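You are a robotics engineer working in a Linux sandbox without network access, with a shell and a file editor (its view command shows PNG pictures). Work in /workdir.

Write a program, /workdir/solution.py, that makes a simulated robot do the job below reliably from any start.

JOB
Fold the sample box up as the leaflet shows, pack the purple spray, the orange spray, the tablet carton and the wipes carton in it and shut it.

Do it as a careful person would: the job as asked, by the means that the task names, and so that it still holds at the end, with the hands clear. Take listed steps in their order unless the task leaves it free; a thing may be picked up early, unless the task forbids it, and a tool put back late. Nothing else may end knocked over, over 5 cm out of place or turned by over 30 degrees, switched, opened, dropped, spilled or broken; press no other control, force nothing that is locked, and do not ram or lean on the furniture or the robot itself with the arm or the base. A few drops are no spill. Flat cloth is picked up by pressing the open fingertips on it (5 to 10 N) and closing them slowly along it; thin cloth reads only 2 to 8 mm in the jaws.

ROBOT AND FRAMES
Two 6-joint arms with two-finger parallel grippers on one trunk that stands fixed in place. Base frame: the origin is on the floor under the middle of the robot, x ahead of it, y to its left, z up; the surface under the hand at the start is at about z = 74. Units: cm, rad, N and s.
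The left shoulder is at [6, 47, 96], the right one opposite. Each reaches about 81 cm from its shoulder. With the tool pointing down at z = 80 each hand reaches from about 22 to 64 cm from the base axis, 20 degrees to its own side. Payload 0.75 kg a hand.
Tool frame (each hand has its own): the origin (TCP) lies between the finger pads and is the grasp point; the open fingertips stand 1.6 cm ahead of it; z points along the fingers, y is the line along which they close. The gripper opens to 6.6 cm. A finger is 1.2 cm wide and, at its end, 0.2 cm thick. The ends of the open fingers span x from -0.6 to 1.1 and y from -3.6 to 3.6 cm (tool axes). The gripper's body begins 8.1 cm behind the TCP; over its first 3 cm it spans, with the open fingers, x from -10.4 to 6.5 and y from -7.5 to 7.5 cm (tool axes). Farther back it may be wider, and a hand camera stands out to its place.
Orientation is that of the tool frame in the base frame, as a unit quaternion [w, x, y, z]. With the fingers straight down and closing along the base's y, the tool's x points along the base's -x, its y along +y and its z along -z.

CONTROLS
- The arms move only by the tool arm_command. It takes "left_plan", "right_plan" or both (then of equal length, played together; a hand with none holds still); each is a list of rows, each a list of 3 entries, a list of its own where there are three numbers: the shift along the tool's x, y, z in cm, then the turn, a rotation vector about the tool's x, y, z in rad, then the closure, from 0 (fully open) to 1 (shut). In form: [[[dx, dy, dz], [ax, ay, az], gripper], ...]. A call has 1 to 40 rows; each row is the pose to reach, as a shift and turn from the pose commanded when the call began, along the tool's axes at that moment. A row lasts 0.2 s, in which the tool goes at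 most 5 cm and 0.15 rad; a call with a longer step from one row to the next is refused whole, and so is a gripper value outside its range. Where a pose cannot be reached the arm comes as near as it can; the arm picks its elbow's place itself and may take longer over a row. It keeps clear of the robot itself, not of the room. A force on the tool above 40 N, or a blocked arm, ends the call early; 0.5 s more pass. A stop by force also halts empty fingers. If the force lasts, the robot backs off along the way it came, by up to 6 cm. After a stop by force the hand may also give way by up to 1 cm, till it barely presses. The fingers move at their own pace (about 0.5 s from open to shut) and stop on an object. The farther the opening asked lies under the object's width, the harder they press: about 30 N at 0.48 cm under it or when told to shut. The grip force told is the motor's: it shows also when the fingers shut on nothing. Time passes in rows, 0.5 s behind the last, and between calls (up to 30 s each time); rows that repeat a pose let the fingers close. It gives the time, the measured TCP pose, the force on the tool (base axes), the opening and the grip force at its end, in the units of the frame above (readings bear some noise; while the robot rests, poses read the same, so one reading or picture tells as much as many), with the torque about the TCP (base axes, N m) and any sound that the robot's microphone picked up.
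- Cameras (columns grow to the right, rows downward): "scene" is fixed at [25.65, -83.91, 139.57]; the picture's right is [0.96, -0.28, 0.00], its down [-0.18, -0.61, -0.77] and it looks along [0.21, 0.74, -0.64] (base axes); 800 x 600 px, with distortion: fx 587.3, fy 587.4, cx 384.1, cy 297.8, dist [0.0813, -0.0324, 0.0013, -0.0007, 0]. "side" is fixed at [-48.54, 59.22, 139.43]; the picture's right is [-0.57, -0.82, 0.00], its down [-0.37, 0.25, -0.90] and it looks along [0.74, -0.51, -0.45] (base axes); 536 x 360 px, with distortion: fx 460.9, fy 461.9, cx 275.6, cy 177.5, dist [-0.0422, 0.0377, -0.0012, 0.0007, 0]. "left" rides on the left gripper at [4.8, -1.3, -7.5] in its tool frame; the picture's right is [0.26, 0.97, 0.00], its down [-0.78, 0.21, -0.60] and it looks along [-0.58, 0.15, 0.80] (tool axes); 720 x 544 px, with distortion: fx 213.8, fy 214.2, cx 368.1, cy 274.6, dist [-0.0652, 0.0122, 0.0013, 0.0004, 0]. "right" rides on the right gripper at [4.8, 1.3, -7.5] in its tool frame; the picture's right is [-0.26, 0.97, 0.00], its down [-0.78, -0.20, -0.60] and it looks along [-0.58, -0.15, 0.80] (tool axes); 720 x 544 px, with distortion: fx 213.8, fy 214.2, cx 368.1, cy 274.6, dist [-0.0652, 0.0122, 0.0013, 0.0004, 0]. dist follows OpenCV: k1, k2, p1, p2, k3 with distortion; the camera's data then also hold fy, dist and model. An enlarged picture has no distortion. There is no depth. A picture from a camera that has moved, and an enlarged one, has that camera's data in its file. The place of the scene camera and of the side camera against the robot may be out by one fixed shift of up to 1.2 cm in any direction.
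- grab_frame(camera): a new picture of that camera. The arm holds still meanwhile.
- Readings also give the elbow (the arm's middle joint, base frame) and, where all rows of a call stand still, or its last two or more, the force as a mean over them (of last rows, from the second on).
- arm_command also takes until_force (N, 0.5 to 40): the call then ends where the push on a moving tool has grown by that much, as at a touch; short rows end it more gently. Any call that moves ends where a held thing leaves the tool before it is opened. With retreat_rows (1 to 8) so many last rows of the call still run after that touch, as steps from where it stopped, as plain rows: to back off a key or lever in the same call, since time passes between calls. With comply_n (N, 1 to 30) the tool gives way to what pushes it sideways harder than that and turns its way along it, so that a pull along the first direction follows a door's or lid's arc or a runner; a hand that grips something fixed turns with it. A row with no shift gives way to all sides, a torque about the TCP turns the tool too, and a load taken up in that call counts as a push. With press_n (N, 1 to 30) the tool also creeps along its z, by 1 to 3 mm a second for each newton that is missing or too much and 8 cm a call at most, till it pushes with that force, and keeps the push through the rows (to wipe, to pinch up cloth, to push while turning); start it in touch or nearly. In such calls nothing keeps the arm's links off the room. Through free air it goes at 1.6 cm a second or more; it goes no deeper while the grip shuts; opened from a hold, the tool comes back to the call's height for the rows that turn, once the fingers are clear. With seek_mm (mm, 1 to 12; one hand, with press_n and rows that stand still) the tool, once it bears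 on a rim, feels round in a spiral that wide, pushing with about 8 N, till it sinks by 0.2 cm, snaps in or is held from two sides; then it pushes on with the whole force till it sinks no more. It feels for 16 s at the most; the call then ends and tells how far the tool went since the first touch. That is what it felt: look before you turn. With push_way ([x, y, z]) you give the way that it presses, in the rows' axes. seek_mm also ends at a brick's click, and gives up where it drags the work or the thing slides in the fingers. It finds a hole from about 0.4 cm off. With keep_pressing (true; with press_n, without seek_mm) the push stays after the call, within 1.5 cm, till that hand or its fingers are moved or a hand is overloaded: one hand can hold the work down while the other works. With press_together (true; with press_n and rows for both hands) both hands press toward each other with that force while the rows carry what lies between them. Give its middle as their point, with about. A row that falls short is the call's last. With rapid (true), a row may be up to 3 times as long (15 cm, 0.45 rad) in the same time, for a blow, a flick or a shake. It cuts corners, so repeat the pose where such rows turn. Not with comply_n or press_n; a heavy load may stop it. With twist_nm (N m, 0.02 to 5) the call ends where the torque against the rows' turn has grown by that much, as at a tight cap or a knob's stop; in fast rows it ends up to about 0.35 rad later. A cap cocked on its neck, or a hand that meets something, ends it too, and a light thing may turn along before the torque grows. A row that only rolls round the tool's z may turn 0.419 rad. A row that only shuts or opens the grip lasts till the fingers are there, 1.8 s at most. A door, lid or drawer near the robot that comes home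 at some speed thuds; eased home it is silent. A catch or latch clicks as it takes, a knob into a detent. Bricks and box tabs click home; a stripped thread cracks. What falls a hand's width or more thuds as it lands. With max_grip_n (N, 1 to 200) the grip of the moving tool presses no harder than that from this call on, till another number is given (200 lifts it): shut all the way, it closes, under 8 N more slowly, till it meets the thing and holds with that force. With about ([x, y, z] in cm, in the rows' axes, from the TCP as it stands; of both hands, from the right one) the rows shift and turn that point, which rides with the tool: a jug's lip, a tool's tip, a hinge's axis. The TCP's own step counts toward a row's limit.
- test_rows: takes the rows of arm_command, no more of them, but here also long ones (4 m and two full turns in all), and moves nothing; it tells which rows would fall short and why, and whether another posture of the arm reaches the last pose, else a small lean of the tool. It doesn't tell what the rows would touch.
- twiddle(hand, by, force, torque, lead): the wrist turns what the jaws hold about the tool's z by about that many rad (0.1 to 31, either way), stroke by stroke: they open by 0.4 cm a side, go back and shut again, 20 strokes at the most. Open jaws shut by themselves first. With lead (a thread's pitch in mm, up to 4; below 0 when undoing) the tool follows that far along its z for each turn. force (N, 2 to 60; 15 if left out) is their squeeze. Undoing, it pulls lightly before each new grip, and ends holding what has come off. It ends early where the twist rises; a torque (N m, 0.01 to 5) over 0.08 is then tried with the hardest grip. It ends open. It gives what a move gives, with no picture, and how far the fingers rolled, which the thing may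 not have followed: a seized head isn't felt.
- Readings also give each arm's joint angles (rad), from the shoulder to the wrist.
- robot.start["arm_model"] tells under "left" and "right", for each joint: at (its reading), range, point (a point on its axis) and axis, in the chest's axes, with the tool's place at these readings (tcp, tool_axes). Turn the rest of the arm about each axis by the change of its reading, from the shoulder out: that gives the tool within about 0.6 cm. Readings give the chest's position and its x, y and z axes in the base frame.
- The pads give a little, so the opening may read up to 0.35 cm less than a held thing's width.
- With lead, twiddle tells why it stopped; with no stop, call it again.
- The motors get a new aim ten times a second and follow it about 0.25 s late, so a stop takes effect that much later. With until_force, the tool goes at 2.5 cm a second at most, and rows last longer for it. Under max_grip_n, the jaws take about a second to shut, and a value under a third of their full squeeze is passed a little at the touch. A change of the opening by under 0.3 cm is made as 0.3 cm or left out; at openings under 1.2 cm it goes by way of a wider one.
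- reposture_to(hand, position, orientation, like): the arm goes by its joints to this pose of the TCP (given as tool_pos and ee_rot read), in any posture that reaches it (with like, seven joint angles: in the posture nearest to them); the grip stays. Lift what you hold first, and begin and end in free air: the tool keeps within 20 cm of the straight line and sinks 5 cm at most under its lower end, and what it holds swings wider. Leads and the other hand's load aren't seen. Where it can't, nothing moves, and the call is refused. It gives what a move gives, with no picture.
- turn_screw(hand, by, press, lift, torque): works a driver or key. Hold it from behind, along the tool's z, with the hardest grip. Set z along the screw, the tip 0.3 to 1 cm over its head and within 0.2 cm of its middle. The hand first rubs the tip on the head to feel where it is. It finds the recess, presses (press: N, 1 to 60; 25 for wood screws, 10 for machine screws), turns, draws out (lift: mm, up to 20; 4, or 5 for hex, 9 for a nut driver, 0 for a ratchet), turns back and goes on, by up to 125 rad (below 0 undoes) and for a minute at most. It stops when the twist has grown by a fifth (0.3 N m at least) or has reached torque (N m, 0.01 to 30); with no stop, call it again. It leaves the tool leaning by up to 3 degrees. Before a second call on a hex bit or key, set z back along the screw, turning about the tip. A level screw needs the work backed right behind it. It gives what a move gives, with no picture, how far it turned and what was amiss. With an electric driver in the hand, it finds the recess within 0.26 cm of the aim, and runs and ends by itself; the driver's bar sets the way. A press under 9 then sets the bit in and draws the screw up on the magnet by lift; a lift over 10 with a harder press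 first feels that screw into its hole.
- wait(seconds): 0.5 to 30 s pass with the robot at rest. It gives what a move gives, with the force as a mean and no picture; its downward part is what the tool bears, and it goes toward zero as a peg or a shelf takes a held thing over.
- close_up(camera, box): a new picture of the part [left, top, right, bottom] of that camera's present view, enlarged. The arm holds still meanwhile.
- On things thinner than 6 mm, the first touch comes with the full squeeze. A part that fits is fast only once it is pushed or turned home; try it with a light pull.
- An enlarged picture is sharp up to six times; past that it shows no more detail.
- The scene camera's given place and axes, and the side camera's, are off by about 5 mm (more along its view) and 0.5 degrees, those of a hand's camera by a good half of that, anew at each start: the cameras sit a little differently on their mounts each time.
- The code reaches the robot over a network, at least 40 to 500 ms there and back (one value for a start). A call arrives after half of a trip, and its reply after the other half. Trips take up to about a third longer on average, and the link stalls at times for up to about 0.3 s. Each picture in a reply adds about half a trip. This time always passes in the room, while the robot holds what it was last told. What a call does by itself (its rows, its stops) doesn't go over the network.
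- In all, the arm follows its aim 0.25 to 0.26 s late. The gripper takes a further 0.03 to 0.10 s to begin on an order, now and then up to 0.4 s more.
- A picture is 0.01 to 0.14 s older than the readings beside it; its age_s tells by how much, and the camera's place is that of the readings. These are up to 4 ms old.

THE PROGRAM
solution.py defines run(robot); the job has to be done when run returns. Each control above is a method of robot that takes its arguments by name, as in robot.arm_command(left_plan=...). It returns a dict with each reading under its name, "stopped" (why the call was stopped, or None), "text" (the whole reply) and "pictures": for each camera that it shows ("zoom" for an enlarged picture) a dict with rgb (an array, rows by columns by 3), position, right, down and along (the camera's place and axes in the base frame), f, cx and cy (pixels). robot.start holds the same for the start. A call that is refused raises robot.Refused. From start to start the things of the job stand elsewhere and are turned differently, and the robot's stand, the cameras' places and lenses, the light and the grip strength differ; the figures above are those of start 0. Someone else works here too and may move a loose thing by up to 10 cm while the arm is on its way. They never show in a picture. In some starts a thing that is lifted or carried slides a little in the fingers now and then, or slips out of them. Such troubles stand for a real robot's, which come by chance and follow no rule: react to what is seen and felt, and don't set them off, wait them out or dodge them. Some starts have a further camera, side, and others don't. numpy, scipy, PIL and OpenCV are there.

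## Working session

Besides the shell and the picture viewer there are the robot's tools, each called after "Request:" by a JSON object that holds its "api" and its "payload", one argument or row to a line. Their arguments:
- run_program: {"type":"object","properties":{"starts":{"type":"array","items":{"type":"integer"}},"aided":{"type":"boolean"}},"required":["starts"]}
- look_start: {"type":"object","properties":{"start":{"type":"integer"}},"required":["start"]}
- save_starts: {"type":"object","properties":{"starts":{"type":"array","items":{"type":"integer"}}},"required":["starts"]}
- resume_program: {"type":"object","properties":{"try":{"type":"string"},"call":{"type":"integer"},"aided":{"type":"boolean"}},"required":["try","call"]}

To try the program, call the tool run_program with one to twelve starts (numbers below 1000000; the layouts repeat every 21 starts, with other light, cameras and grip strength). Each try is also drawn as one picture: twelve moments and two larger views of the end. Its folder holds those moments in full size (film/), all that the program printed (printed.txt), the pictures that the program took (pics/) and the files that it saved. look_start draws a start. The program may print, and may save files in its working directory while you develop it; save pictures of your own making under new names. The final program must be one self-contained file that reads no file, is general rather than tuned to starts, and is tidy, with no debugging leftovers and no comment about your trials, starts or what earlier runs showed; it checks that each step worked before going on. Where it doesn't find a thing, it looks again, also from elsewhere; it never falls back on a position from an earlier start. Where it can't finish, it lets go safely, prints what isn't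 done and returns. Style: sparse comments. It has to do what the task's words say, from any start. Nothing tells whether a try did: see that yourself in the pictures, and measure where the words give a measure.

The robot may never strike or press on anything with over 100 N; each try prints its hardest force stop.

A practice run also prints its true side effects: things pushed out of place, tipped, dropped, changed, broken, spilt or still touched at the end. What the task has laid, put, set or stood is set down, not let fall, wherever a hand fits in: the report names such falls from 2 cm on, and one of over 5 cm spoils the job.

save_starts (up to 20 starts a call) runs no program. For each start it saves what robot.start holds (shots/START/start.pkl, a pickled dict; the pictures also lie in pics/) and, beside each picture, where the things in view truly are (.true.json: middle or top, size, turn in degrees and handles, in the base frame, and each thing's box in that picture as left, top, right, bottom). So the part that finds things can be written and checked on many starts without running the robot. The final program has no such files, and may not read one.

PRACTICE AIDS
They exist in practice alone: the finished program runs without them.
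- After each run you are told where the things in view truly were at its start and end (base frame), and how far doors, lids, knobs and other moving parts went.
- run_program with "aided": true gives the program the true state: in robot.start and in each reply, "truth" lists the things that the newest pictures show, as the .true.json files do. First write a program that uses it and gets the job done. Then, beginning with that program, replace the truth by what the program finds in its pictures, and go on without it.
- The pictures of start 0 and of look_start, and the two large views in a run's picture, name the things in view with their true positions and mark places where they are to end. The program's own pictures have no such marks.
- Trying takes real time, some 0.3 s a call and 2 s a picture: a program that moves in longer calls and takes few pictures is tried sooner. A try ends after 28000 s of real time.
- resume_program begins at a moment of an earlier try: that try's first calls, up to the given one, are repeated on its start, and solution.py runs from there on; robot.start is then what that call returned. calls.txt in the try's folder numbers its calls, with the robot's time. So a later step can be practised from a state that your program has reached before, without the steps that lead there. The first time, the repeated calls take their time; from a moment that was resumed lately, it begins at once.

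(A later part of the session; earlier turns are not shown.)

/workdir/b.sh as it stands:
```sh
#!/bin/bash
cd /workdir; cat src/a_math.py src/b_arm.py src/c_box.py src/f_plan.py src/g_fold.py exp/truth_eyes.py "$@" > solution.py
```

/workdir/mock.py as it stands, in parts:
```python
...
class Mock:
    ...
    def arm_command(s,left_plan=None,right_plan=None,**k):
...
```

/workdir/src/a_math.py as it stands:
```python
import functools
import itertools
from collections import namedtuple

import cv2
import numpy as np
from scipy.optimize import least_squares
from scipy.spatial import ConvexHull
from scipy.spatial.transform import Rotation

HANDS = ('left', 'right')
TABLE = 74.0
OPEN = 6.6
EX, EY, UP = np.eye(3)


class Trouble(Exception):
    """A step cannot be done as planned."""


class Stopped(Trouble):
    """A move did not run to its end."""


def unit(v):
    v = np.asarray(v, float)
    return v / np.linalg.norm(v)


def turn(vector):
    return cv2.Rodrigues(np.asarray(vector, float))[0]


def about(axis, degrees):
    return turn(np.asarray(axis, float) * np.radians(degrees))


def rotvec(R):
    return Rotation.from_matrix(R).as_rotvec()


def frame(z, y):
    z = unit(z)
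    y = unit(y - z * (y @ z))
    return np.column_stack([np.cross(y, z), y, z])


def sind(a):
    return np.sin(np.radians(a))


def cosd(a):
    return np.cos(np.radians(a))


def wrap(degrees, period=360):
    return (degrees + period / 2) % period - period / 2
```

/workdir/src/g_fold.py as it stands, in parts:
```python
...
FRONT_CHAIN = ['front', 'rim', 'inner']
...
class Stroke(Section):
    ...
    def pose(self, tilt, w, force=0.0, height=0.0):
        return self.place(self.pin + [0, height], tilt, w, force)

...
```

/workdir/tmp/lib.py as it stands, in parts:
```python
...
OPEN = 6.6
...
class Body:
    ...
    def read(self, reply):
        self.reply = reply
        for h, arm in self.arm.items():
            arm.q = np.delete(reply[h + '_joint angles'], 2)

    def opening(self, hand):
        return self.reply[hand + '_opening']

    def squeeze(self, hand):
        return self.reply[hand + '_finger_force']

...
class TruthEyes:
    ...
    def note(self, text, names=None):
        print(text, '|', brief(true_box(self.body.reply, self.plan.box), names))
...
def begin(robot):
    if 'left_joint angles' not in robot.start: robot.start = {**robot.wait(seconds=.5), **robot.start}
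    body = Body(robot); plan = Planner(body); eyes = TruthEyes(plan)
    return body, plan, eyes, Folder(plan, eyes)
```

```bash
cd /workdir && cat src/f_plan.py exp/truth_eyes.py exp/m1.py
```

```text
# ---------------------------------------------------------------- choosing and reaching a way to work

Option = namedtuple('Option', 'cost poses folds touches pin args reach team', defaults=([], None, None, 57.0, None))
Choice = namedtuple('Choice', 'hand option hold shift')
PLATFORM_X, PLATFORM_TOP = 18.3, 87.0
WORK_X, WORK_Y = 58.0, -44.0
LEANS = (0, 12, -12, 24, -24, 34, -34, 42, -42)
DOWN = frame(-UP, EY)


def other(hand):
    return HANDS[hand == 'left']


def attitudes(leans):
    """(lean, orientation) of a hand that points down, leaning and spun every way."""
    return [(lean, about([cosd(heading), sind(heading), 0], lean) @ about(UP, spin) @ DOWN) for lean in leans
            for heading in range(0, 360 if lean else 1, 45) for spin in range(0, 360, 45)]


def hand_corners(pose):
    return np.vstack([finger_corners(pose.w), HOUSING_POINTS]) @ pose.R.T + pose.p


def shifted(pose, by):
    return pose._replace(p=pose.p + by, push=(0, 0, 0))


def lifted(pose, height):
    """The pose raised till no part of the hand is lower than height."""
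    return shifted(pose, UP * max(0.0, height - hand_corners(pose)[:, 2].min()))


def standing(point, R, w=0.0):
    """The pose whose fingertips just stand on point."""
    pose = Pose(point - R @ [TIP_X, 0, TIP_Z], R, w)
    return shifted(pose, UP * (point[2] - (finger_corners(w) @ R[2]).min() - pose.p[2]))


class Planner:
    """Picks the hands, their leans and, if need be, a better place for the box; takes the hands there."""

    def __init__(self, body):
        self.body = body
        self.box = self.home = self.table_edge = None
        self.things, self.platform = np.zeros((0, 3)), PLATFORM_X

    def clear_height(self):
        return max(self.box.top, 4.0) + 2.5

    def hover(self, pose):
        return lifted(pose, self.clear_height())

    def clears_box(self, option):
        others = [n for n in PANELS if n not in option.touches]
        steps = list(zip(option.poses, option.folds))
        for pose, folds in (steps[0], steps[-1]):
            steps += [(blend(pose, self.hover(pose), f), folds) for f in (0.25, 0.5, 0.75)]
        for pose, folds in steps:
            box = self.box.folded(folds)
            raised = box.points(others)
            if ((HOUSING_POINTS @ pose.R[2]).min() + pose.p[2] < 1.3 or housing_gap(pose, box.points()) < 0.8
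                    or finger_gap(pose, raised[raised[:, 2] > 0.5]) < 0.3):
                return False
        return True

    def in_room(self, points):
        """Whether the points stay over the near part of the table or over ground that the blank has covered."""
        X, Y, height = self.home.local(points).T
        x, y = points[:, 0] - 0.4 * height, points[:, 1] + 2.0 * height
        return (((x < WORK_X) & (y > WORK_Y)) | ((X - 0.4 * height < 15.5) & (Y + 2.0 * height > -33.5) & (y > WORK_Y - 4))).all()

    def clears_room(self, poses):
        for pose in poses:
            corners = hand_corners(pose)
            if not self.in_room(corners):
                return False
            if len(self.things) and min(housing_gap(pose, self.things), finger_gap(pose, self.things)) < 0.5:
                return False
        return True

    def strain(self, hand, poses, shifts, reach):
        """For each shift of the poses, how near the arm comes to its limits (inf: beyond them)."""
        arm = self.body.arm[hand]
        p = np.array([a.p for a in poses]) + shifts[:, None]
        q = arm.solve(p, np.broadcast_to([a.R for a in poses], p.shape + (3,)))
        slack = arm.slack(q).min(1)
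        smooth = (np.abs(np.diff(q, axis=1)) < 2.0).all((1, 2))
        span = (Arm.UPPER + Arm.FORE) * np.cos((q[..., 2] - Arm.CRANK) / 2)
        stretching = np.clip(np.diff(span[:, :-1]), 0, 4.0 if reach < 55 else 2.5) * (reach < 56)
        beyond = np.maximum((span[:, 1:-1] + stretching).max(1) - reach, span.max(1) - 58.5)
        cost = (np.maximum(0.25 - slack, 0) * 6) ** 2 + (np.maximum(beyond + 6, 0) / 4) ** 2
        return np.where((slack > 0.06) & smooth & (beyond < 0), cost, np.inf)

    def places(self):
        """Shifts of the box that keep it on ground that it has covered or toward the robot."""
        points = self.box.world(self.box.points()[::3])
        shifts = [np.zeros(3)]
        for x, y in itertools.product(np.arange(-15, 13, 1.5), range(-12, 13, 2)):
            shift = np.array([x, y, 0.0])
            if (np.hypot(x, y) > 1 and self.in_room(points + shift) and self.box.x + x > self.table_edge + 5
                    and points[:, 0].min() + x > 12 and points[:, 1].max() + y < max(self.home.y + 20, 12)):
                if not len(self.things) or np.linalg.norm(
                        (points + shift)[:, None, :2] - self.things[::4, :2], axis=2).min() > 1.2:
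                    shifts.append(shift)
        return np.array(shifts)

    def ranked(self, hand, options, shifts, toll):
        """(cost for each shift, option, its poses in the room) of the options in reach, the cheapest first."""
        found = []
        for option in options:
            placed = self.box.poses([self.hover(option.poses[0]), *option.poses, self.hover(option.poses[-1])])
            cost = option.cost + toll + self.strain(hand, placed, shifts, option.reach)
            if option.pin is not None:
                cost[self.box.world(option.pin)[0] + shifts[:, 0] < self.table_edge + 1] = np.inf
            if np.isfinite(cost.min()):
                corners = np.vstack([hand_corners(pose) for pose in placed])
                cost[corners[corners[:, 2] < PLATFORM_TOP, 0].min(initial=99) + shifts[:, 0] < self.platform] = np.inf
            if np.isfinite(cost.min()):
                found.append((cost, option, placed))
        return sorted(found, key=lambda entry: entry[0].min())

    def choose(self, options, hands=HANDS, holds=(), may_shift=True):
        """The best way to do one of the options, with the other hand at one of the holds if any are given."""
        shifts = self.places() if may_shift else np.zeros((1, 3))
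        toll = np.where(shifts.any(1), 1.5 + 0.15 * np.linalg.norm(shifts, axis=1), 0)
        pairs, verdicts = [], {}
        for hand in hands:
            work = self.ranked(hand, options, shifts, toll)
            rest = self.ranked(other(hand), holds, shifts, 0) if holds and work else [(0 * toll, None, [])]
            costs = np.array([b[0] for b in rest]).reshape(-1, len(shifts))
            pairs += [(least, hand, a, b) for a in work for b, least in zip(rest, (a[0] + costs).min(1)) if least < np.inf]

        def usable(option):
            if id(option) not in verdicts:
                verdicts[id(option)] = option is None or self.clears_box(option)
            return verdicts[id(option)]

        best, choice, patience = np.inf, None, 4000
        for least, hand, (cost, option, placed), (more, hold, held) in sorted(pairs, key=lambda pair: pair[0]):
            if least >= best or not patience:
                break
            if hold and hold.team != option.team or not (usable(option) and usable(hold)):
                continue
            patience -= 1
            if hold and any(hands_gap(a, b) < 2.0 for b in held[:2] for a in placed[::-1]):
                continue
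            cost = cost + more
            for k in np.argsort(cost)[:30]:
                if cost[k] < best and self.clears_room([shifted(a, shifts[k]) for a in placed + held]):
                    best, choice = cost[k], Choice(hand, option, hold, shifts[k])
        if not choice:
            raise Trouble('no hand can get there')
        return choice

    def go(self, hand, poses, **options):
        """Move through poses that are given in the box's frame."""
        self.body.move({hand: self.box.poses(poses)}, **options)

    def route(self, hand, goal):
        """A way to a pose in free air, by the joints and over the box."""
        arm = self.body.arm[hand]
        height = TABLE + (self.clear_height() if self.box else 15.0) - 0.3
        start = lifted(self.body.pose(hand), height)
        a, b = arm.solve(start.p, start.R), arm.solve(goal.p, goal.R)
        if min(arm.slack(a), arm.slack(b)) < 0:
            raise Trouble(f'the {hand} arm cannot get over the box')
        steps = np.linspace(0, 1, int(np.abs(b - a).max() / 0.12) + 2)[1:-1]
        return [start] + [lifted(Pose(*arm.place(a + (b - a) * f), start.w + (goal.w - start.w) * f), height)
                          for f in steps] + [goal]

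    def travel(self, hand, goal):
        self.body.rezero(hand)
        self.body.arm[hand].trail = []
        self.body.move({hand: self.route(hand, goal)}, step=4.0, swing=0.13)
        self.body.arm[hand].trail = []

    def park(self, hand):
        goal = Pose(np.array([27.0, 36.0 * self.body.arm[hand].side, 98.0]), DOWN)
        if np.linalg.norm(self.body.pose(hand).p - goal.p) > 3:
            self.travel(hand, goal)

    def come_over(self, hand, pose):
        """Bring the hand over a pose that is given in the box's frame; the other one makes way if need be."""
        goal = self.box.poses([self.hover(pose)])[0]
        there = self.body.pose(other(hand))
        if min(hands_gap(a, there) for a in self.route(hand, goal)) < 2.0:
            self.park(other(hand))
        self.travel(hand, goal)


TRUE = {'front': 'front wall', 'rim': 'wall top', 'inner': 'inner wall', 'back': 'back wall', 'lid': 'lid', 'flap': 'lid flap'}
for m, sd in (('+', 'left'), ('-', 'right')):
    TRUE.update({'side' + m: sd + ' side', 'fore ear' + m: sd + ' front ear', 'rear ear' + m: sd + ' back ear', 'wing' + m: sd + ' lid wing'})
CAL9 = {'left': [-0.05, 0.49, 0.16, 0.06, -1.98, 0.02, -0.47, 0.07, 0.56, -0.36, 0.15, 0], 'right': [0.91, -0.19, -0.02, -2.82, -1.13, -1.08, -0.27, 0.09, 0.14, 0.11, 0.48, 0.04]}
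np.set_printoptions(precision=2, suppress=True, linewidth=200)
def true_box(reply, old=None):
    T = {t['name']: t for t in reply.get('truth', [])}
    ang = dict(old.angles) if old else dict.fromkeys(CREASES, 0.)
    for k, n in TRUE.items():
        if 'sample box ' + n in T: ang[k] = T['sample box ' + n]['now']
    if 'sample box' not in T: return Box(old.x, old.y, old.yaw, ang)
    b = T['sample box']
    return Box(*b['centre'][:2], wrap(b['yaw'] - 180), ang)
def brief(box, names=None):
    return f'({box.x:.1f},{box.y:.1f},{box.yaw:.0f}) ' + ' '.join(f'{k}={v:.0f}' for k, v in box.angles.items() if (k in names if names else abs(v) > 1))
class TruthEyes:
    def __init__(self, plan):
        self.plan, self.body, self.robot = plan, plan.body, plan.body.robot
        for h in HANDS: self.body.arm[h].calibrate(np.array(CAL9[h]) * ([np.pi / 180] * 6 + [1] * 3 + [np.pi / 180] * 3))
        plan.home = Box(38.3, -8.9, -4); plan.table_edge = 22.0
        plan.box = Box(*globals().get('BOX', (38.3, -8.9, -4))).folded(globals().get('ANGLES', {}))
        if type(self.robot).__name__ != 'Mock': plan.box = true_box(self.robot.start, plan.box)
    def look(self, hand):
        self.plan.box = true_box(self.robot.grab_frame(camera=hand), self.plan.box)
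    def zoom(self, p=(0, 0, 2), half=70, cam='scene'):
        c = self.robot.start['pictures'].get(cam) or self.robot.grab_frame(camera=cam)['pictures'][cam]; v = self.plan.box.world(p) - c['position']
        u, w = c['cx'] + c['f'] * (v @ c['right']) / (v @ c['along']), c['cy'] + c['f'] * (v @ c['down']) / (v @ c['along'])
        self.plan.box = true_box(self.robot.close_up(camera=cam, box=[int(u - half), int(w - half * .75), int(u + half), int(w + half * .75)]), self.plan.box)
    def note(self, text, names=None):
        print(text, '|', brief(true_box(self.body.reply, self.plan.box), names))
    def angle(self, names):
        b = true_box(self.body.reply, self.plan.box); return round(sum(b.angles[n] for n in names))
def begin(robot):
    if 'left_joint angles' not in robot.start: robot.start = {**robot.wait(seconds=.5), **robot.start}
    body = Body(robot); plan = Planner(body); eyes = TruthEyes(plan)
    return body, plan, eyes, Folder(plan, eyes)
def run(robot):
    body,plan,eyes,f=begin(robot)
    for m in '+-':
        f.raise_flap(['side' + m], (0, 3, -3, 5.5, -5.5), 86, 96, 164)
    for ear in ('fore ear+', 'fore ear-', 'rear ear+', 'rear ear-'):
        f.fold_ear(ear)
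    for m in '+-':
        if plan.box.angles['side' + m] < 86: f.straighten(m)
    f.prise_front()
    f.roll_front()
    plan.park('right')
    eyes.zoom()
```

```bash
cd /workdir && cat src/g_fold.py
```

```text
# ---------------------------------------------------------------- folding

PIN_FORCE, HOLD_FORCE, FOLD_GRIP, MOST_TILT = 21.0, 16.0, 14.5, 46.0
YIELD, SET = 15.0, 0.62
FRONT_CHAIN = ['front', 'rim', 'inner']


def rest_of(bent):
    """Where a crease comes to rest after it has been bent that far."""
    return SET * max(bent - YIELD, 0)


class Section:
    """A cut across a chain of parallel creases: s runs outward from the first one, h up from the table."""

    def __init__(self, chain, along, lean, side):
        self.chain, self.along, self.lean, self.side = chain, along, lean, side
        panel = PANELS[chain[0]]
        self.out = panel.out
        self.axis = np.cross(self.out, UP)
        self.foot = panel.hinge * [1, 1, 0] + self.axis * along
        last = PANEL_POINTS[chain[-1]] - self.foot
        self.lengths = np.diff([(PANELS[name].hinge - self.foot) @ self.out for name in chain]
                               + [(last[np.abs(last @ self.axis) < 0.8] @ self.out).max()])

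    def faces(self, angles):
        """Points (panel, face, place along it, s and h) on the outer and the inner face of each panel."""
        a = np.cumsum([angles[name] for name in self.chain])
        ways, normals = np.column_stack([cosd(a), sind(a)]), np.column_stack([-sind(a), cosd(a)])
        spans = ways * self.lengths[:, None]
        middles = (np.cumsum(spans, 0) - spans + [0, CARD / 2])[:, None] + np.linspace(0, 1, 49)[:, None] * spans[:, None]
        return np.stack([middles + normals[:, None] * face for face in (-CARD / 2, CARD / 2)], 1)

    def place(self, tip, tilt, w, force=0.0, finger=-1):
        """The pose with the inner (-1) or the outer (1) fingertip at tip."""
        R = about(self.axis, tilt) @ about(self.out, self.lean) @ frame(-UP, self.out * self.side)
        return tip_pose(self.foot + self.out * tip[0] + UP * tip[1], R, w, finger * self.side, -UP * force)

    @staticmethod
    def reach(points, tip, tilt):
        """How far points are from the inner fingertip along the jaws and up the finger."""
        s, h = (np.reshape(points, (-1, 2)) - tip).T
        return s * cosd(tilt) + h * sind(tilt), h * cosd(tilt) - s * sind(tilt)

    def width(self, points, tip, tilt):
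        """The opening at which the outer finger touches."""
        across, up = self.reach(points, tip, tilt)
        return (across - TIP_THICK - FACE_LEAN * np.maximum(up, 0))[up > -0.05].max(initial=0)


class Stroke(Section):
    """One finger pins the panel beside a crease; the other takes the flap's edge and the hand rolls over the pin."""
    LEVEL = -np.degrees(CARD / 6.0)

    def __init__(self, box, chain, along, lean, side, goal):
        super().__init__(chain, along, lean, side)
        self.start = {name: box.angles[name] for name in chain}
        faces = self.faces(self.start)
        self.flat = faces[-1, 0, -1, 1] < 1.5
        self.pin = np.array([max(self.width(faces, [0, CARD], self.LEVEL) + 0.45 - OPEN, -4.6), CARD])
        self.course = self.plan_course(max(goal - sum(self.start.values()), 2.0))
        self.bent = sum(self.start.values()) + self.course[-1][0]
        self.gained = len(chain) * rest_of(self.bent / len(chain)) - sum(self.start.values())

    def folds(self, gain):
        return {name: angle + max(gain, 0) / len(self.chain) for name, angle in self.start.items()}

    def pose(self, tilt, w, force=0.0, height=0.0):
        return self.place(self.pin + [0, height], tilt, w, force)

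    def plan_course(self, rise):
        """(fold gained, tilt, opening) as the edge sticks to the finger, as far as the hand may tilt."""
        depth = self.reach(self.faces(self.start)[-1, 0, -1], self.pin, self.LEVEL)[1][0]
        course, tilt = [], self.LEVEL
        for gain in np.linspace(0, rise, int(rise / 2.5) + 2):
            faces = self.faces(self.folds(gain))
            span = faces[-1, 0, -1] - self.pin
            sticking = np.degrees(np.arctan2(span[1], span[0]) - np.arcsin(min(depth / np.hypot(*span), 1)))
            steep = sum(self.start.values()) + gain
            tilt = max(tilt, sticking if steep < 80 else 0, min(steep - 78, tilt + 3) if gain else tilt)
            if tilt > MOST_TILT and steep - MOST_TILT < 60:
                break
            tilt = min(tilt, MOST_TILT)
            across, up = self.reach(faces[-1], self.pin, tilt)
            touch = faces[-1].reshape(-1, 2)[np.argmax(np.where(up > -0.05, across - FACE_LEAN * up, -9))]
            if gain and (np.hypot(*touch) < 2.4 or (across + FACE_LEAN * up)[up > 0].min(initial=9) < 0.5):
                break
            course.append((gain, tilt, self.width(faces, self.pin, tilt)))
        return course

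    def option(self, cost):
        keys = [self.course[len(self.course) // 2], self.course[-1]]
        first = self.pose(self.LEVEL, OPEN)
        last = self.pose(*keys[1][1:], height=1.0) if self.flat else first
        poses = [first] + [self.pose(tilt, w) for _, tilt, w in keys] + [last]
        gains = [0] + [k[0] for k in keys] + [self.gained]
        return Option(cost, poses, [self.folds(g) for g in gains], self.chain, self.foot + self.out * self.pin[0], self,
                      52.5 if self.flat else 54.5)


class Prise(Section):
    """The outer finger, leaning back like a ramp, slips under the front flap and lifts it."""
    TILT, DEPTH, RAMP = -40, 1.6, 54

    def __init__(self, along, lean, side):
        super().__init__(FRONT_CHAIN, along, lean, side)
        self.states = [{'front': a, 'rim': min(a / 2, 12), 'inner': min(a / 2, 12)} for a in np.linspace(7, 58, 13)]
        tips = [np.array([11.2, 0.15]), np.array([9.3, 0.15])]
        for state in self.states:
            steep = max(sum(state.values()), self.RAMP)
            tips.append(self.faces(state)[-1, 0, -1] - self.DEPTH * np.array([cosd(steep), sind(steep)]) + [0.16, -0.13])
        self.poses = [self.place(tip, self.TILT, 5.0, finger=1) for tip in tips]
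        self.states = [{}, {}] + self.states

    def option(self, cost, team):
        keys = [0, 1, 8, -1]
        return Option(cost, [self.poses[k] for k in keys], [self.states[k] for k in keys], FRONT_CHAIN, None, self, team=team)


class Roll(Section):
    """The inner finger takes the inner wall over; the outer one follows behind the front wall, at the gap."""
    # front fold, top fold, tilt, depth, gap, push
    KEYS = [(55, 25, -26, 1.6, -9, 6), (89, 36, -22, 1.5, -9, 6), (92, 66, -16, 1.3, 0.3, 13), (91, 95, -10, 1.2, 0.6, 13),
            (91, 122, -4, 1.2, 0.3, 14), (91, 150, 5, 1.2, 0, 8), (91, 180, 5, 1.2, 0, 0)]

    def __init__(self, box, along, lean, side):
        super().__init__(FRONT_CHAIN, along, lean, side)
        front, top = box.angles['front'], box.angles['rim'] + box.angles['inner']
        keys = [(front, top, -26, 1.5, -9, 0)] + [key for key in self.KEYS if key[0] + key[1] > front + top + 15]
        self.poses, self.states = [], []
        for f in np.linspace(0, len(keys) - 1, 5 * len(keys) - 4):
            front, top, tilt, depth, gap, push = [np.interp(f, range(len(keys)), column) for column in zip(*keys)]
            state = {'front': front, 'rim': min(0.75 * top, 90), 'inner': max(0.25 * top, top - 90)}
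            faces, steep = self.faces(state), max(front + top, 112 + tilt)
            tip = faces[-1, 0, -1] - depth * np.array([cosd(steep), sind(steep)]) - [TIP_THICK * (steep > 180), 0]
            pose = self.place(tip, tilt, np.clip(self.width(faces, tip, tilt) + gap, 0.3, OPEN))
            self.poses.append(pose._replace(push=push * (UP * cosd(steep) - self.out * sind(steep))))
            self.states.append(state)
        self.poses.insert(0, shifted(self.poses[0], self.out * 1.2))
        self.states.insert(0, self.states[0])

    def option(self, cost):
        keys = [0, *range(6, len(self.poses), 5)]
        return Option(cost, [self.poses[k] for k in keys], [self.states[k] for k in keys],
                      FRONT_CHAIN + ['fore ear+', 'fore ear-'], None, self, 55.0)


def ear_pose(box, ear, angle, R, gap=0.0):
    """The pose in which the shut fingers touch an ear from outside when it stands at that angle."""
    panel, there = PANELS[ear], box.folded({ear: angle})
    point = there.at(ear, [np.sign(panel.hinge[0]) * 12.55, panel.hinge[1] + panel.out[1] * 4.2, 0])
    outward = -there.frames[ear][0][:, 2]
    pose = standing(point, R)
    tip = finger_corners(0)[finger_corners(0)[:, 2] > 0] @ R.T + pose.p
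    upper = finger_corners(0)[finger_corners(0)[:, 2] == FINGER[4, 2]] @ R.T + pose.p
    part = 1.5 / np.maximum(upper[:, 2] - tip[:, 2], 1.5)
    shape = np.vstack([tip, tip + (upper - tip) * part[:, None]])
    return shifted(pose, outward * (gap - ((shape - point) @ outward).min()))


class Folder:
    def __init__(self, planner, eyes):
        self.plan, self.eyes, self.body = planner, eyes, planner.body

    def prepare(self, make_options, hands=HANDS, make_holds=list):
        """Choose how to work, move the box if that helps, come over the place and look once more."""
        for _ in range(4):
            choice = self.plan.choose(make_options(), hands, make_holds())
            if choice.shift.any():
                self.drag(choice.shift)
                continue
            before = self.plan.box
            if choice.hold:
                self.plan.come_over(other(choice.hand), choice.hold.poses[0])
            else:
                self.plan.park(other(choice.hand))
            self.plan.come_over(choice.hand, choice.option.poses[0])
            if choice.hold:
                self.plan.come_over(other(choice.hand), choice.hold.poses[0])
            self.eyes.look(choice.hand)
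            if np.linalg.norm(self.plan.box.origin - before.origin) < 1.0:
                return choice
        raise Trouble('the box does not stay where it is put')

    def attempt(self, action, *args):
        """Do a step; if a move in it is stopped, get both hands clear and look again."""
        try:
            return action(*args)
        except Stopped as why:
            print(why)
            self.plan.platform += 0.6 * ("robot's body" in str(why))
            for hand in HANDS:
                self.get_clear(hand)
            self.eyes.look(HANDS[1])

    def get_clear(self, hand):
        """Go back along the way that the hand has come, then up."""
        arm = self.body.arm[hand]
        trail = arm.trail
        for _ in range(4):
            self.body.rezero(hand)
            here = self.body.pose(hand)
            apart = [np.linalg.norm(a.p - here.p) + 10 * np.linalg.norm(rotvec(a.R.T @ here.R)) for a in trail]
            trail = trail[:np.argmin(apart)] if trail else []
            back = [here] + [a._replace(w=max(a.w, here.w), push=np.multiply(a.push, 0.5)) for a in trail[::-2]]
            arm.trail = []
            try:
                return self.body.move({hand: back + [lifted(back[-1], TABLE + self.plan.clear_height())]})
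            except Stopped as why:
                print(why)

    def come_down(self, hand, pose, stop=0.8):
        self.body.arm[hand].trail = []
        self.plan.go(hand, [self.plan.hover(pose), shifted(pose, UP * stop)])
        self.body.trim(hand)

    def holds(self, spots, folds=({},)):
        """Ways to press on the floor with shut fingers."""
        return [Option((lean / 40) ** 2 + 0.2 * rank, [standing(np.array([*spot, CARD]), R)] * len(folds), folds,
                       pin=np.array([*spot, 0.0]), reach=55.0)
                for rank, spot in enumerate(spots) for lean, R in attitudes((0, 18, 32, 44))]

    def hold_down(self, choice, force=HOLD_FORCE):
        hand, pose = other(choice.hand), choice.hold.poses[0]
        self.come_down(hand, pose)
        self.plan.go(hand, [pose, pose._replace(push=-UP * force)], step=0.5)

    def let_up(self, hand):
        pose = self.body.arm[hand].want
        self.body.arm[hand].trail = []
        self.body.move({hand: [shifted(pose, UP * 0.6), lifted(pose, TABLE + self.plan.clear_height())]})
        self.body.arm[hand].trail = []

    def drag(self, shift):
        by = shift @ self.plan.box.R
        options = []
        for spin, lean in itertools.product(range(0, 360, 45), LEANS):
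            pose = standing(UP * CARD, about(UP, spin) @ about(EY, lean) @ DOWN, 5.0)
            if self.plan.clears_box(Option(0, [pose], [{}])):
                options.append(Option((lean / 30) ** 2, [pose, shifted(pose, by)], [{}]))
        hand, option, *_ = self.plan.choose(options, may_shift=False)
        start, end = option.poses
        self.plan.park(other(hand))
        self.plan.come_over(hand, start)
        self.eyes.look(hand)
        self.come_down(hand, start)
        press = -UP * 10
        self.plan.go(hand, [start, start._replace(push=press), end._replace(push=press)], step=1.0)
        self.let_up(hand)
        self.plan.box = Box(*(self.plan.box.origin + shift)[:2], self.plan.box.yaw, self.plan.box.angles)
        self.eyes.look(hand)

    def stroke(self, chain, spots, goal, grip=FOLD_GRIP):
        """Roll a flap toward the angle goal, as far as one stroke goes."""
        def options():
            strokes = [(rank, Stroke(self.plan.box, chain, along, lean, side, goal))
                       for rank, along in enumerate(spots) for lean in LEANS for side in (1, -1)]
            return [s.option(0.1 * rank + (s.lean / 30) ** 2) for rank, s in strokes]

        hand, option, *_ = self.prepare(options)
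        stroke = Stroke(self.plan.box, chain, option.args.along, option.args.lean, option.args.side, goal)
        level, course, go = stroke.LEVEL, stroke.course, self.plan.go
        self.come_down(hand, stroke.pose(level, OPEN))
        go(hand, [stroke.pose(level, OPEN), stroke.pose(level, OPEN, PIN_FORCE)], step=0.5)
        pressed = [stroke.pose(tilt, w, np.interp(stroke.bent - course[-1][0] + gain, (110, 150), (PIN_FORCE, 15)))
                   for gain, tilt, w in course]
        log = ''
        if stroke.flat:
            tight = course[-1][2] - 1.0
            go(hand, [pressed[0]._replace(w=tight)], max_grip_n=8)
            tilts = np.array([tilt for _, tilt, _ in course])
            for low, high, force in ((-9, 2, 8), (2, 16, grip - 1.5), (16, 28, grip - 4.5), (28, 99, grip - 7.5)):
                part = [a._replace(w=tight) for a, tilt in zip(pressed, tilts) if low < tilt <= high]
                if part:
                    go(hand, part, max_grip_n=force)
                    log += f' {self.eyes.angle(chain):.0f}/{self.body.opening(hand)}/{self.body.squeeze(hand):.0f}N'
            w = self.body.opening(hand)
            self.body.arm[hand].want = self.body.arm[hand].want._replace(w=w)
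            back = [stroke.pose(tilts[-1], min(w + more, OPEN), 12) for more in (0.3, 0.6, 0.9)]
        else:
            go(hand, [a._replace(w=a.w - 0.2) for a in pressed], max_grip_n=25)
            log += f' {self.eyes.angle(chain):.0f}/{self.body.opening(hand)}({course[-1][2]:.2f})/{self.body.squeeze(hand):.0f}N'
            back = [a._replace(push=-UP * 12) for a, c in zip(pressed, course) if c[0] > stroke.gained - 20][::-1]
            back.append(stroke.pose(level, min(back[-1].w + 0.6, OPEN), 12))
        go(hand, back)
        self.let_up(hand)
        self.plan.box = self.plan.box.folded(stroke.folds(stroke.gained))
        self.eyes.look(hand)
        self.eyes.note(f'{hand} lean {stroke.lean} plan {stroke.bent:.0f}{log}', chain)
        return stroke.bent

    def crease(self, chain, low, high, bend, most=178):
        """Bend again and again till the creases rest between low and high degrees in all."""
        wanted = (low + high) / 2
        goal = wanted / SET + YIELD * len(chain)
        for _ in range(8):
            if sum(self.plan.box.angles[name] for name in chain) >= low:
                return
            if (self.attempt(bend, min(goal, most)) or 0) > min(goal, most) - 3:
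                goal = min(goal, most) + (wanted - sum(self.plan.box.angles[name] for name in chain)) / SET
                most += 4
        raise Trouble(f'the {chain[0]} does not stay up')

    def raise_flap(self, chain, spots, low, high, most=178):
        self.crease(chain, low, high, lambda goal: self.stroke(chain, spots, goal), most)

    def sweep_ear(self, ear, goal):
        """One hand holds the floor down; the other's shut fingers take the ear round."""
        def sweep(R, count):
            box = self.plan.box
            angles = np.linspace(box.angles[ear], goal, count)
            return [ear_pose(box, ear, angles[0], R, 0.9)] + [ear_pose(box, ear, a, R) for a in angles[1:]], angles

        def options():
            found = []
            for lean, R in attitudes((0, 18, 32)):
                poses, angles = sweep(R, 4)
                found.append(Option((lean / 30) ** 2, poses, [{ear: a} for a in angles], [ear], None, R))
            return found

        end = PANELS[ear].out[1]
        spots = [(0, -end * 4), (-np.sign(PANELS[ear].hinge[0]) * 4, -end * 3), (0, -end * 7), (0, 0)]
        choice = self.prepare(options, HANDS, lambda: self.holds(spots))
        self.hold_down(choice)
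        poses, angles = sweep(choice.option.args, 16)
        self.come_down(choice.hand, poses[0])
        self.plan.go(choice.hand, poses, step=1.0)
        bent = self.eyes.angle([ear]), self.eyes.angle([PANELS[ear].parent])
        self.plan.go(choice.hand, [a for a, angle in zip(poses, angles) if angle > rest_of(goal) - 25][::-1], step=1.5)
        self.let_up(choice.hand)
        self.let_up(other(choice.hand))
        self.plan.box = self.plan.box.folded({ear: rest_of(goal)})
        self.eyes.look(choice.hand)
        self.eyes.note(f'{choice.hand} ear plan {goal:.0f} bent {bent}', [ear, PANELS[ear].parent])
        return goal

    def fold_ear(self, ear):
        self.crease([ear], 76, 102, lambda goal: self.sweep_ear(ear, goal))

    def wall_grips(self, marks='+-', tilt=-8):
        """Ways to take a side wall between the fingers."""
        found = []
        for mark, along, lean, side in itertools.product(marks, (0, -3, 3), LEANS, (1, -1)):
            cut = Section(['side' + mark], along, lean, side)
            R = about(cut.axis, tilt) @ about(cut.out, lean) @ frame(-UP, cut.out * side)
            pose = standing(cut.foot - cut.out * 2 * sind(tilt) + UP * 2.0, R)._replace(w=5.0)
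            found.append(Option((lean / 30) ** 2, [pose, shifted(pose, UP * 3)], [{}], cut.chain, reach=55.0, team=mark))
        return found

    def straighten(self, mark):
        """Pinch a side wall upright."""
        hand, option, *_ = self.prepare(lambda: self.wall_grips(mark, 3))
        grip = option.poses[0]
        self.come_down(hand, grip)
        self.plan.go(hand, [grip, grip._replace(w=0.0), grip._replace(w=0.0), grip], max_grip_n=200)
        self.let_up(hand)
        self.eyes.look(hand)
        self.eyes.note(f'{hand} straighten', ['side+', 'side-'])

    def prise_front(self):
        """One hand lifts the box by a side wall, so that the other gets a finger under the front flap."""
        def options():
            return [Prise(along * sign, lean, side).option((lean / 30) ** 2 + (8 - along) / 3, mark)
                    for mark, sign in (('+', 1), ('-', -1)) for along in (8.0, 2.5) for lean in LEANS[:7] for side in (1, -1)]

        choice = self.prepare(options, HANDS, self.wall_grips)
        hand, holder, poses, go = choice.hand, other(choice.hand), choice.option.args.poses, self.plan.go
        self.come_down(hand, poses[0])
        go(hand, poses[:1])
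        grip = choice.hold.poses[0]
        self.come_down(holder, grip)
        shut = grip._replace(w=0.0)
        go(holder, [grip, shut, shut, shifted(shut, UP * 2.8)], step=1.0, max_grip_n=200)
        self.eyes.note(f'  lifted {holder} {choice.hold.team} op {self.body.opening(holder)} N {self.body.squeeze(holder)}', ['side+', 'side-'])
        self.eyes.zoom((0, 12, 1))
        go(hand, poses[1:2], step=0.7)
        go(holder, [shut, shut._replace(push=-UP * 14)], step=1.0)
        self.eyes.note('  down', FRONT_CHAIN + ['side+', 'side-'])
        go(hand, poses[2:], step=1.0)
        self.eyes.note('  up', FRONT_CHAIN + ['side+', 'side-'])
        go(hand, poses[-2:4:-1] + [shifted(poses[5], EY * 2.5)], step=1.5)
        self.let_up(hand)
        go(holder, [shut, grip, grip])
        self.let_up(holder)
        self.plan.box = self.plan.box.folded({'front': rest_of(58)})
        self.eyes.look(hand)
        self.eyes.note(f'{hand} prise', FRONT_CHAIN + ['side+', 'side-'])

    def roll_front(self):
        def options():
            return [Roll(self.plan.box, 0, lean, side).option((lean / 30) ** 2) for lean in LEANS for side in (1, -1)]

        choice = self.prepare(options, HANDS, lambda: self.holds([(0, -3), (0, -5.5), (4, -3), (-4, -3)]))
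        hand, chosen = choice.hand, choice.option.args
        push = Roll(self.plan.box, chosen.along, chosen.lean, chosen.side)
        self.hold_down(choice, PIN_FORCE)
        self.come_down(hand, push.poses[0])
        for a in range(2, len(push.poses), 5):
            self.plan.go(hand, push.poses[a:a + 5], step=1.0, max_grip_n=30)
            st = push.states[a:a + 5][-1]
            self.eyes.note(f'  {st["front"]:.0f},{st["rim"]:.0f} op {self.body.opening(hand)} N {self.body.squeeze(hand)} F {np.round(self.body.reply[hand + "_force"])} {self.body.reply.get("sound", "")}', FRONT_CHAIN + ['side+', 'side-', 'fore ear+', 'fore ear-'])
        end = push.poses[-1]
        self.plan.go(hand, [end._replace(w=0.3)] * 3)
        self.eyes.note(f'  pinch op {self.body.opening(hand)} N {self.body.squeeze(hand)} {list(self.body.reply)[-4:]}', FRONT_CHAIN)
        self.plan.go(hand, [end._replace(w=2.2)] * 2)
        self.let_up(hand)
        self.let_up(other(hand))
        self.plan.box = self.plan.box.folded(dict.fromkeys(FRONT_CHAIN, 90))
        self.eyes.look(hand)
        self.eyes.note(f'{hand} front lean {chosen.lean}', FRONT_CHAIN)
```

Request:
{"api": "run_program", "payload": {
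  "starts": [9],
  "aided": true
}}

```text
start 9: the program ran to its end; ended at 510 s after 410 calls; force stops 1, the hardest at 40 N; side effects: none; picture: runs/041_start9/film.png
truly, at the start (base frame, cm): sample box middle [38.3, -8.9, 74.1], turned 176.0 degrees; purple spray middle [27.6, 26.2, 76.1], turned -92.0 degrees; sample box inside top [38.3, -9.1, 74.3], turned 176.0 degrees; orange spray middle [27.4, 19.8, 76.1], turned -92.0 degrees; tablet carton middle [50.3, 14.1, 75.1], turned 4.0 degrees; wipes carton middle [51.7, 25.2, 75.0], turned 37.0 degrees; bottle rest middle [27.4, 23.0, 74.6], turned -92.0 degrees; sample box right side middle [26.3, -8.1, 74.1], turned to 0.0 degrees (shut 90.0, open 0.0); sample box right front ear middle [27.0, 2.6, 74.1], turned to -0.0 degrees (shut 90.0, open 0.0); sample box inner wall middle [39.4, 7.0, 74.1], turned to 0.0 degrees (shut 90.0, open 0.0); sample box right back ear middle [25.6, -18.6, 74.1], turned to 0.0 degrees (shut 90.0, open 0.0); sample box front wall middle [39.0, 1.6, 74.1], turned to -0.0 degrees (shut 90.0, open 0.0); sample box wall top middle [39.2, 4.4, 74.1], turned to -0.0 degrees (shut 90.0, open 0.0); sample box back wall middle [37.6, -19.5, 74.1], turned to -0.0 degrees (shut 90.0, open 0.0); sample box left side middle [50.3, -9.7, 74.1], turned to 0.0 degrees (shut 90.0, open 0.0); sample box right lid wing middle [25.9, -29.1, 74.1], turned to 0.0 degrees (shut 90.0, open 0.0)
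truly, at the end (base frame, cm): sample box middle [37.6, -7.0, 74.2], turned 177.0 degrees; purple spray middle [27.6, 26.2, 76.1], turned -92.0 degrees; sample box inside top [37.6, -7.2, 74.3], turned 177.0 degrees; orange spray middle [27.4, 19.8, 76.1], turned -92.0 degrees; tablet carton middle [50.3, 14.1, 75.1], turned 4.0 degrees; wipes carton middle [51.7, 25.2, 75.0], turned 37.0 degrees; sample box inner wall middle [38.1, 1.7, 79.2], turned to 58.7 degrees (shut 90.0, open 0.0); sample box wall top middle [38.2, 4.1, 78.2], turned to 53.7 degrees (shut 90.0, open 0.0); sample box front wall middle [38.2, 2.7, 76.0], turned to 50.5 degrees (shut 90.0, open 0.0); sample box right front ear middle [31.3, 1.3, 76.6], turned to 87.2 degrees (shut 90.0, open 0.0); sample box left front ear middle [44.9, 0.7, 76.7], turned to 85.1 degrees (shut 90.0, open 0.0); sample box right side middle [28.0, -6.5, 76.6], turned to 89.9 degrees (shut 90.0, open 0.0); sample box left side middle [47.4, -7.6, 76.6], turned to 87.4 degrees (shut 90.0, open 0.0); sample box right back ear middle [30.2, -15.0, 76.6], turned to 78.7 degrees (shut 90.0, open 0.0); sample box left back ear middle [44.3, -15.8, 76.7], turned to 78.1 degrees (shut 90.0, open 0.0); sample box back wall middle [37.1, -17.6, 74.2], turned to 0.0 degrees (shut 90.0, open 0.0)
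truly, parts that move: sample box right side turns from 90 (shut) to 0 (open) degrees: 0 at the start, 0 to 159.3 on the way, 89.9 at the end; sample box right front ear turns from 90 (shut) to 0 (open) degrees: -0 at the start, -72.8 to 152 on the way, 87.2 at the end; sample box inner wall turns from 90 (shut) to 0 (open) degrees: 0 at the start, 0 to 110.7 on the way, 58.7 at the end; sample box right back ear turns from 90 (shut) to 0 (open) degrees: 0 at the start, -72.7 to 152.9 on the way, 78.7 at the end; sample box front wall turns from 90 (shut) to 0 (open) degrees: -0 at the start, -0.2 to 93 on the way, 50.5 at the end; sample box wall top turns from 90 (shut) to 0 (open) degrees: -0 at the start, -0 to 97.4 on the way, 53.7 at the end; sample box back wall turns from 90 (shut) to 0 (open) degrees: -0 at the start, -0.7 to 0.1 on the way, 0 at the end; sample box left side turns from 90 (shut) to 0 (open) degrees: 0 at the start, 0 to 160.3 on the way, 87.4 at the end
right lean 0 plan 62 5/6.07/8N 24/5.92/11N 39/5.74/8N 60/5.33/5N | (31.3,-10.8,-1) side+=27
right lean 0 plan 129 132/1.48(1.73)/0N | (31.1,-10.9,-1) side+=71
right lean 0 plan 162 160/1.48(1.42)/12N | (31.0,-10.8,0) side+=87
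right lean -12 plan 62 4/5.74/9N 22/5.48/10N 35/5.33/8N 23/4.66/0N | (39.4,-10.0,-3) side-=22
a move was stopped: stopped in row 36 (right hand): the force on the tool passed its limit at 40 N (the readings are from after the stop); the commanded pose is now the measured one
right lean -12 plan 130 131/1.29(1.74)/0N | (42.4,-9.8,-5) side-=69
a move was stopped: stopped in row 31 (right hand): the held thing left the tool; the commanded pose is now the measured one
right lean -12 plan 162 159/1.44(1.42)/10N | (38.6,-8.9,-2) side-=90
left ear plan 159 bent (154, 82) | (38.6,-9.0,-2) side+=82 fore ear+=79
left ear plan 159 bent (152, 92) | (38.6,-9.0,-2) side-=87 fore ear-=78
right ear plan 159 bent (151, 77) | (38.6,-8.9,-2) side+=76 rear ear+=78
right ear plan 159 bent (153, 90) | (38.5,-8.8,-2) side-=86 rear ear-=79
right straighten | (38.4,-8.8,-2) side+=88 side-=86
  lifted right - op 0.18 N 32.6 | (38.4,-8.7,-2) side+=88 side-=76
  down | (38.4,-8.7,-2) front=4 rim=2 inner=1 side+=88 side-=82
  up | (38.4,-8.7,-2) front=61 rim=8 inner=6 side+=88 side-=82
left prise | (38.4,-8.6,-2) front=27 rim=1 inner=1 side+=88 side-=82
  55,19 op 0.22 N 0.0 F [-6. 15. 11.]  | (37.6,-7.1,-3) front=55 rim=14 inner=13 side+=81 side-=81 fore ear+=81 fore ear-=81
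  89,27 op 0.18 N 0.2 F [-5. 18.  7.]  | (37.6,-7.1,-3) front=92 rim=12 inner=9 side+=80 side-=81 fore ear+=104 fore ear-=105
  92,50 op 0.44 N 0.0 F [-4. 16. 10.]  | (37.6,-7.1,-3) front=93 rim=56 inner=12 side+=80 side-=81 fore ear+=108 fore ear-=108
  91,71 op 4.81 N 0.9 F [-6. 12. 11.]  | (37.6,-7.1,-3) front=84 rim=93 inner=16 side+=91 side-=90 fore ear+=93 fore ear-=90
  91,90 op 4.07 N 0.9 F [-5. 12. 10.]  | (37.6,-7.1,-3) front=88 rim=97 inner=47 side+=90 side-=90 fore ear+=90 fore ear-=90
  91,90 op 2.7 N 3.0 F [-5. 11.  5.]  | (37.6,-7.1,-3) front=89 rim=97 inner=62 side+=90 side-=90 fore ear+=90 fore ear-=90
  91,90 op 1.37 N 18.7 F [  6. -20.  -1.]  | (37.6,-7.0,-3) front=90 rim=71 inner=101 side+=89 side-=90 fore ear+=90 fore ear-=90
  pinch op 0.85 N 33.2 ['chest axes', 'stops so far', 'truth', 'pictures'] | (37.6,-7.0,-3) front=90 rim=69 inner=111
left front lean -42 | (37.6,-7.0,-3) front=50 rim=54 inner=59
```

View /workdir/runs/041_start9/film.png

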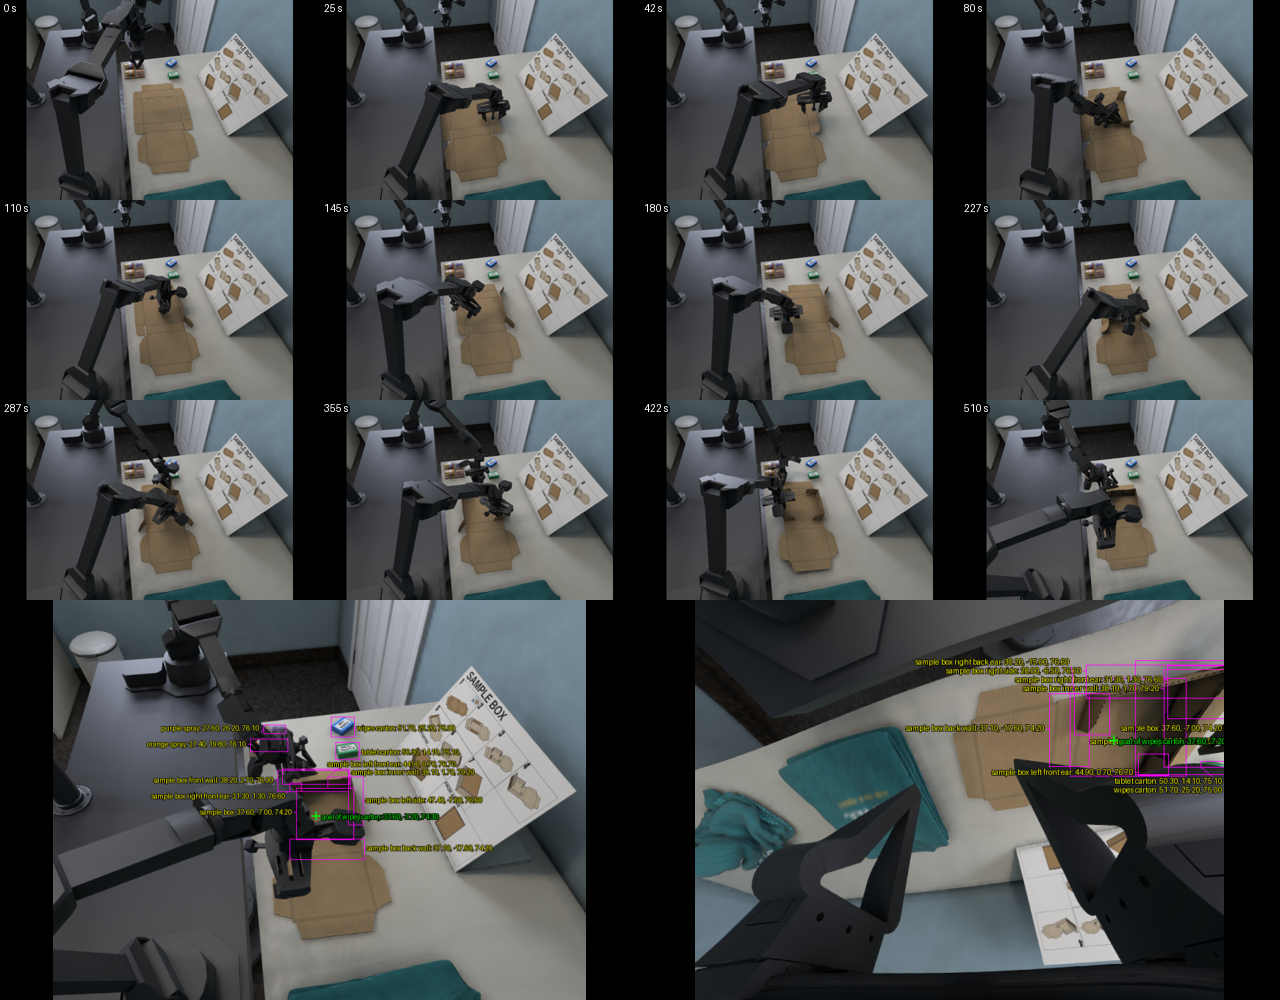

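```bash
cd /workdir && tail -40 runs/041_start9/calls.txt | cut -c1-220; ls runs/041_start9/pics | tail -8
```

```text
371 474.5 s arm_command
372 474.6 s test_rows
373 476.7 s arm_command
374 477.5 s reposture_to
375 477.6 s test_rows
376 478.6 s arm_command
377 478.7 s grab_frame
378 478.9 s test_rows
379 480.5 s arm_command
380 480.6 s test_rows
381 482.6 s arm_command
382 482.7 s test_rows
383 483.9 s arm_command
384 484.0 s test_rows
385 486.6 s arm_command
386 486.7 s test_rows
387 489.3 s arm_command
388 489.4 s test_rows
389 491.5 s arm_command
390 491.6 s test_rows
391 493.4 s arm_command
392 493.5 s test_rows
393 495.1 s arm_command
394 495.2 s test_rows
395 496.8 s arm_command
396 496.9 s test_rows
397 498.6 s arm_command
398 498.7 s test_rows
399 499.9 s arm_command
400 500.0 s test_rows
401 501.7 s arm_command
402 501.8 s test_rows
403 503.2 s arm_command
404 503.3 s test_rows
405 505.7 s arm_command
406 505.8 s grab_frame
407 506.6 s reposture_to
408 506.8 s test_rows
409 509.4 s arm_command
410 509.5 s close_up
403_right.json
403_right.png
416_left.json
416_left.png
446_left.json
446_left.png
450_zoom.json
450_zoom.png
```

```bash
cd /workdir
cat > exp/raw.py <<'E'
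def raw(robot, body, hand, shift=(0, 0, 0), rot=(0, 0, 0), w=None, n=4, **kw):
    R = body.pose(hand).R
    w = body.opening(hand) if w is None else w
    rows = [[(R.T @ np.array(shift, float) * min((i + 1) / max(n - 1, 1), 1)).tolist(), (R.T @ np.array(rot, float) * min((i + 1) / max(n - 1, 1), 1)).tolist(), float(np.clip(1 - w / OPEN, 0, 1))] for i in range(n)]
    body.read(robot.arm_command(**{hand + '_plan': rows}, **kw))
    r = body.reply
    extra = {k: v for k, v in r.items() if not k.startswith(('left', 'right', 'chest')) and k not in ('text', 'truth', 'pictures', 'time_s', 'stops so far') and v}
    return f"op {body.opening(hand)} N {body.squeeze(hand)} F {np.round(r[hand + '_force'])} z {body.pose(hand).p[2]:.2f} {extra}"
E
cat > exp/m8.py <<'E'
BOX=(37.6,-7.0,-3)
def run(robot):
    body,plan,eyes,f=begin(robot)
    N=FRONT_CHAIN+['side+','side-']
    eyes.note(raw(robot,body,'left',w=0.3),N)
    print(body.reply['text'][:900])
    for k in range(3):
        eyes.note('down hard '+raw(robot,body,'left',(0,0,-0.8),w=0.3),N)
    for w in (0.7,1.0):
        eyes.note(f'w {w} '+raw(robot,body,'left',(0,0,-0.3),w=w),N)
    eyes.note('open '+raw(robot,body,'left',w=2.5),N)
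E
./b.sh exp/raw.py exp/m8.py
```

```text
(no output)
```

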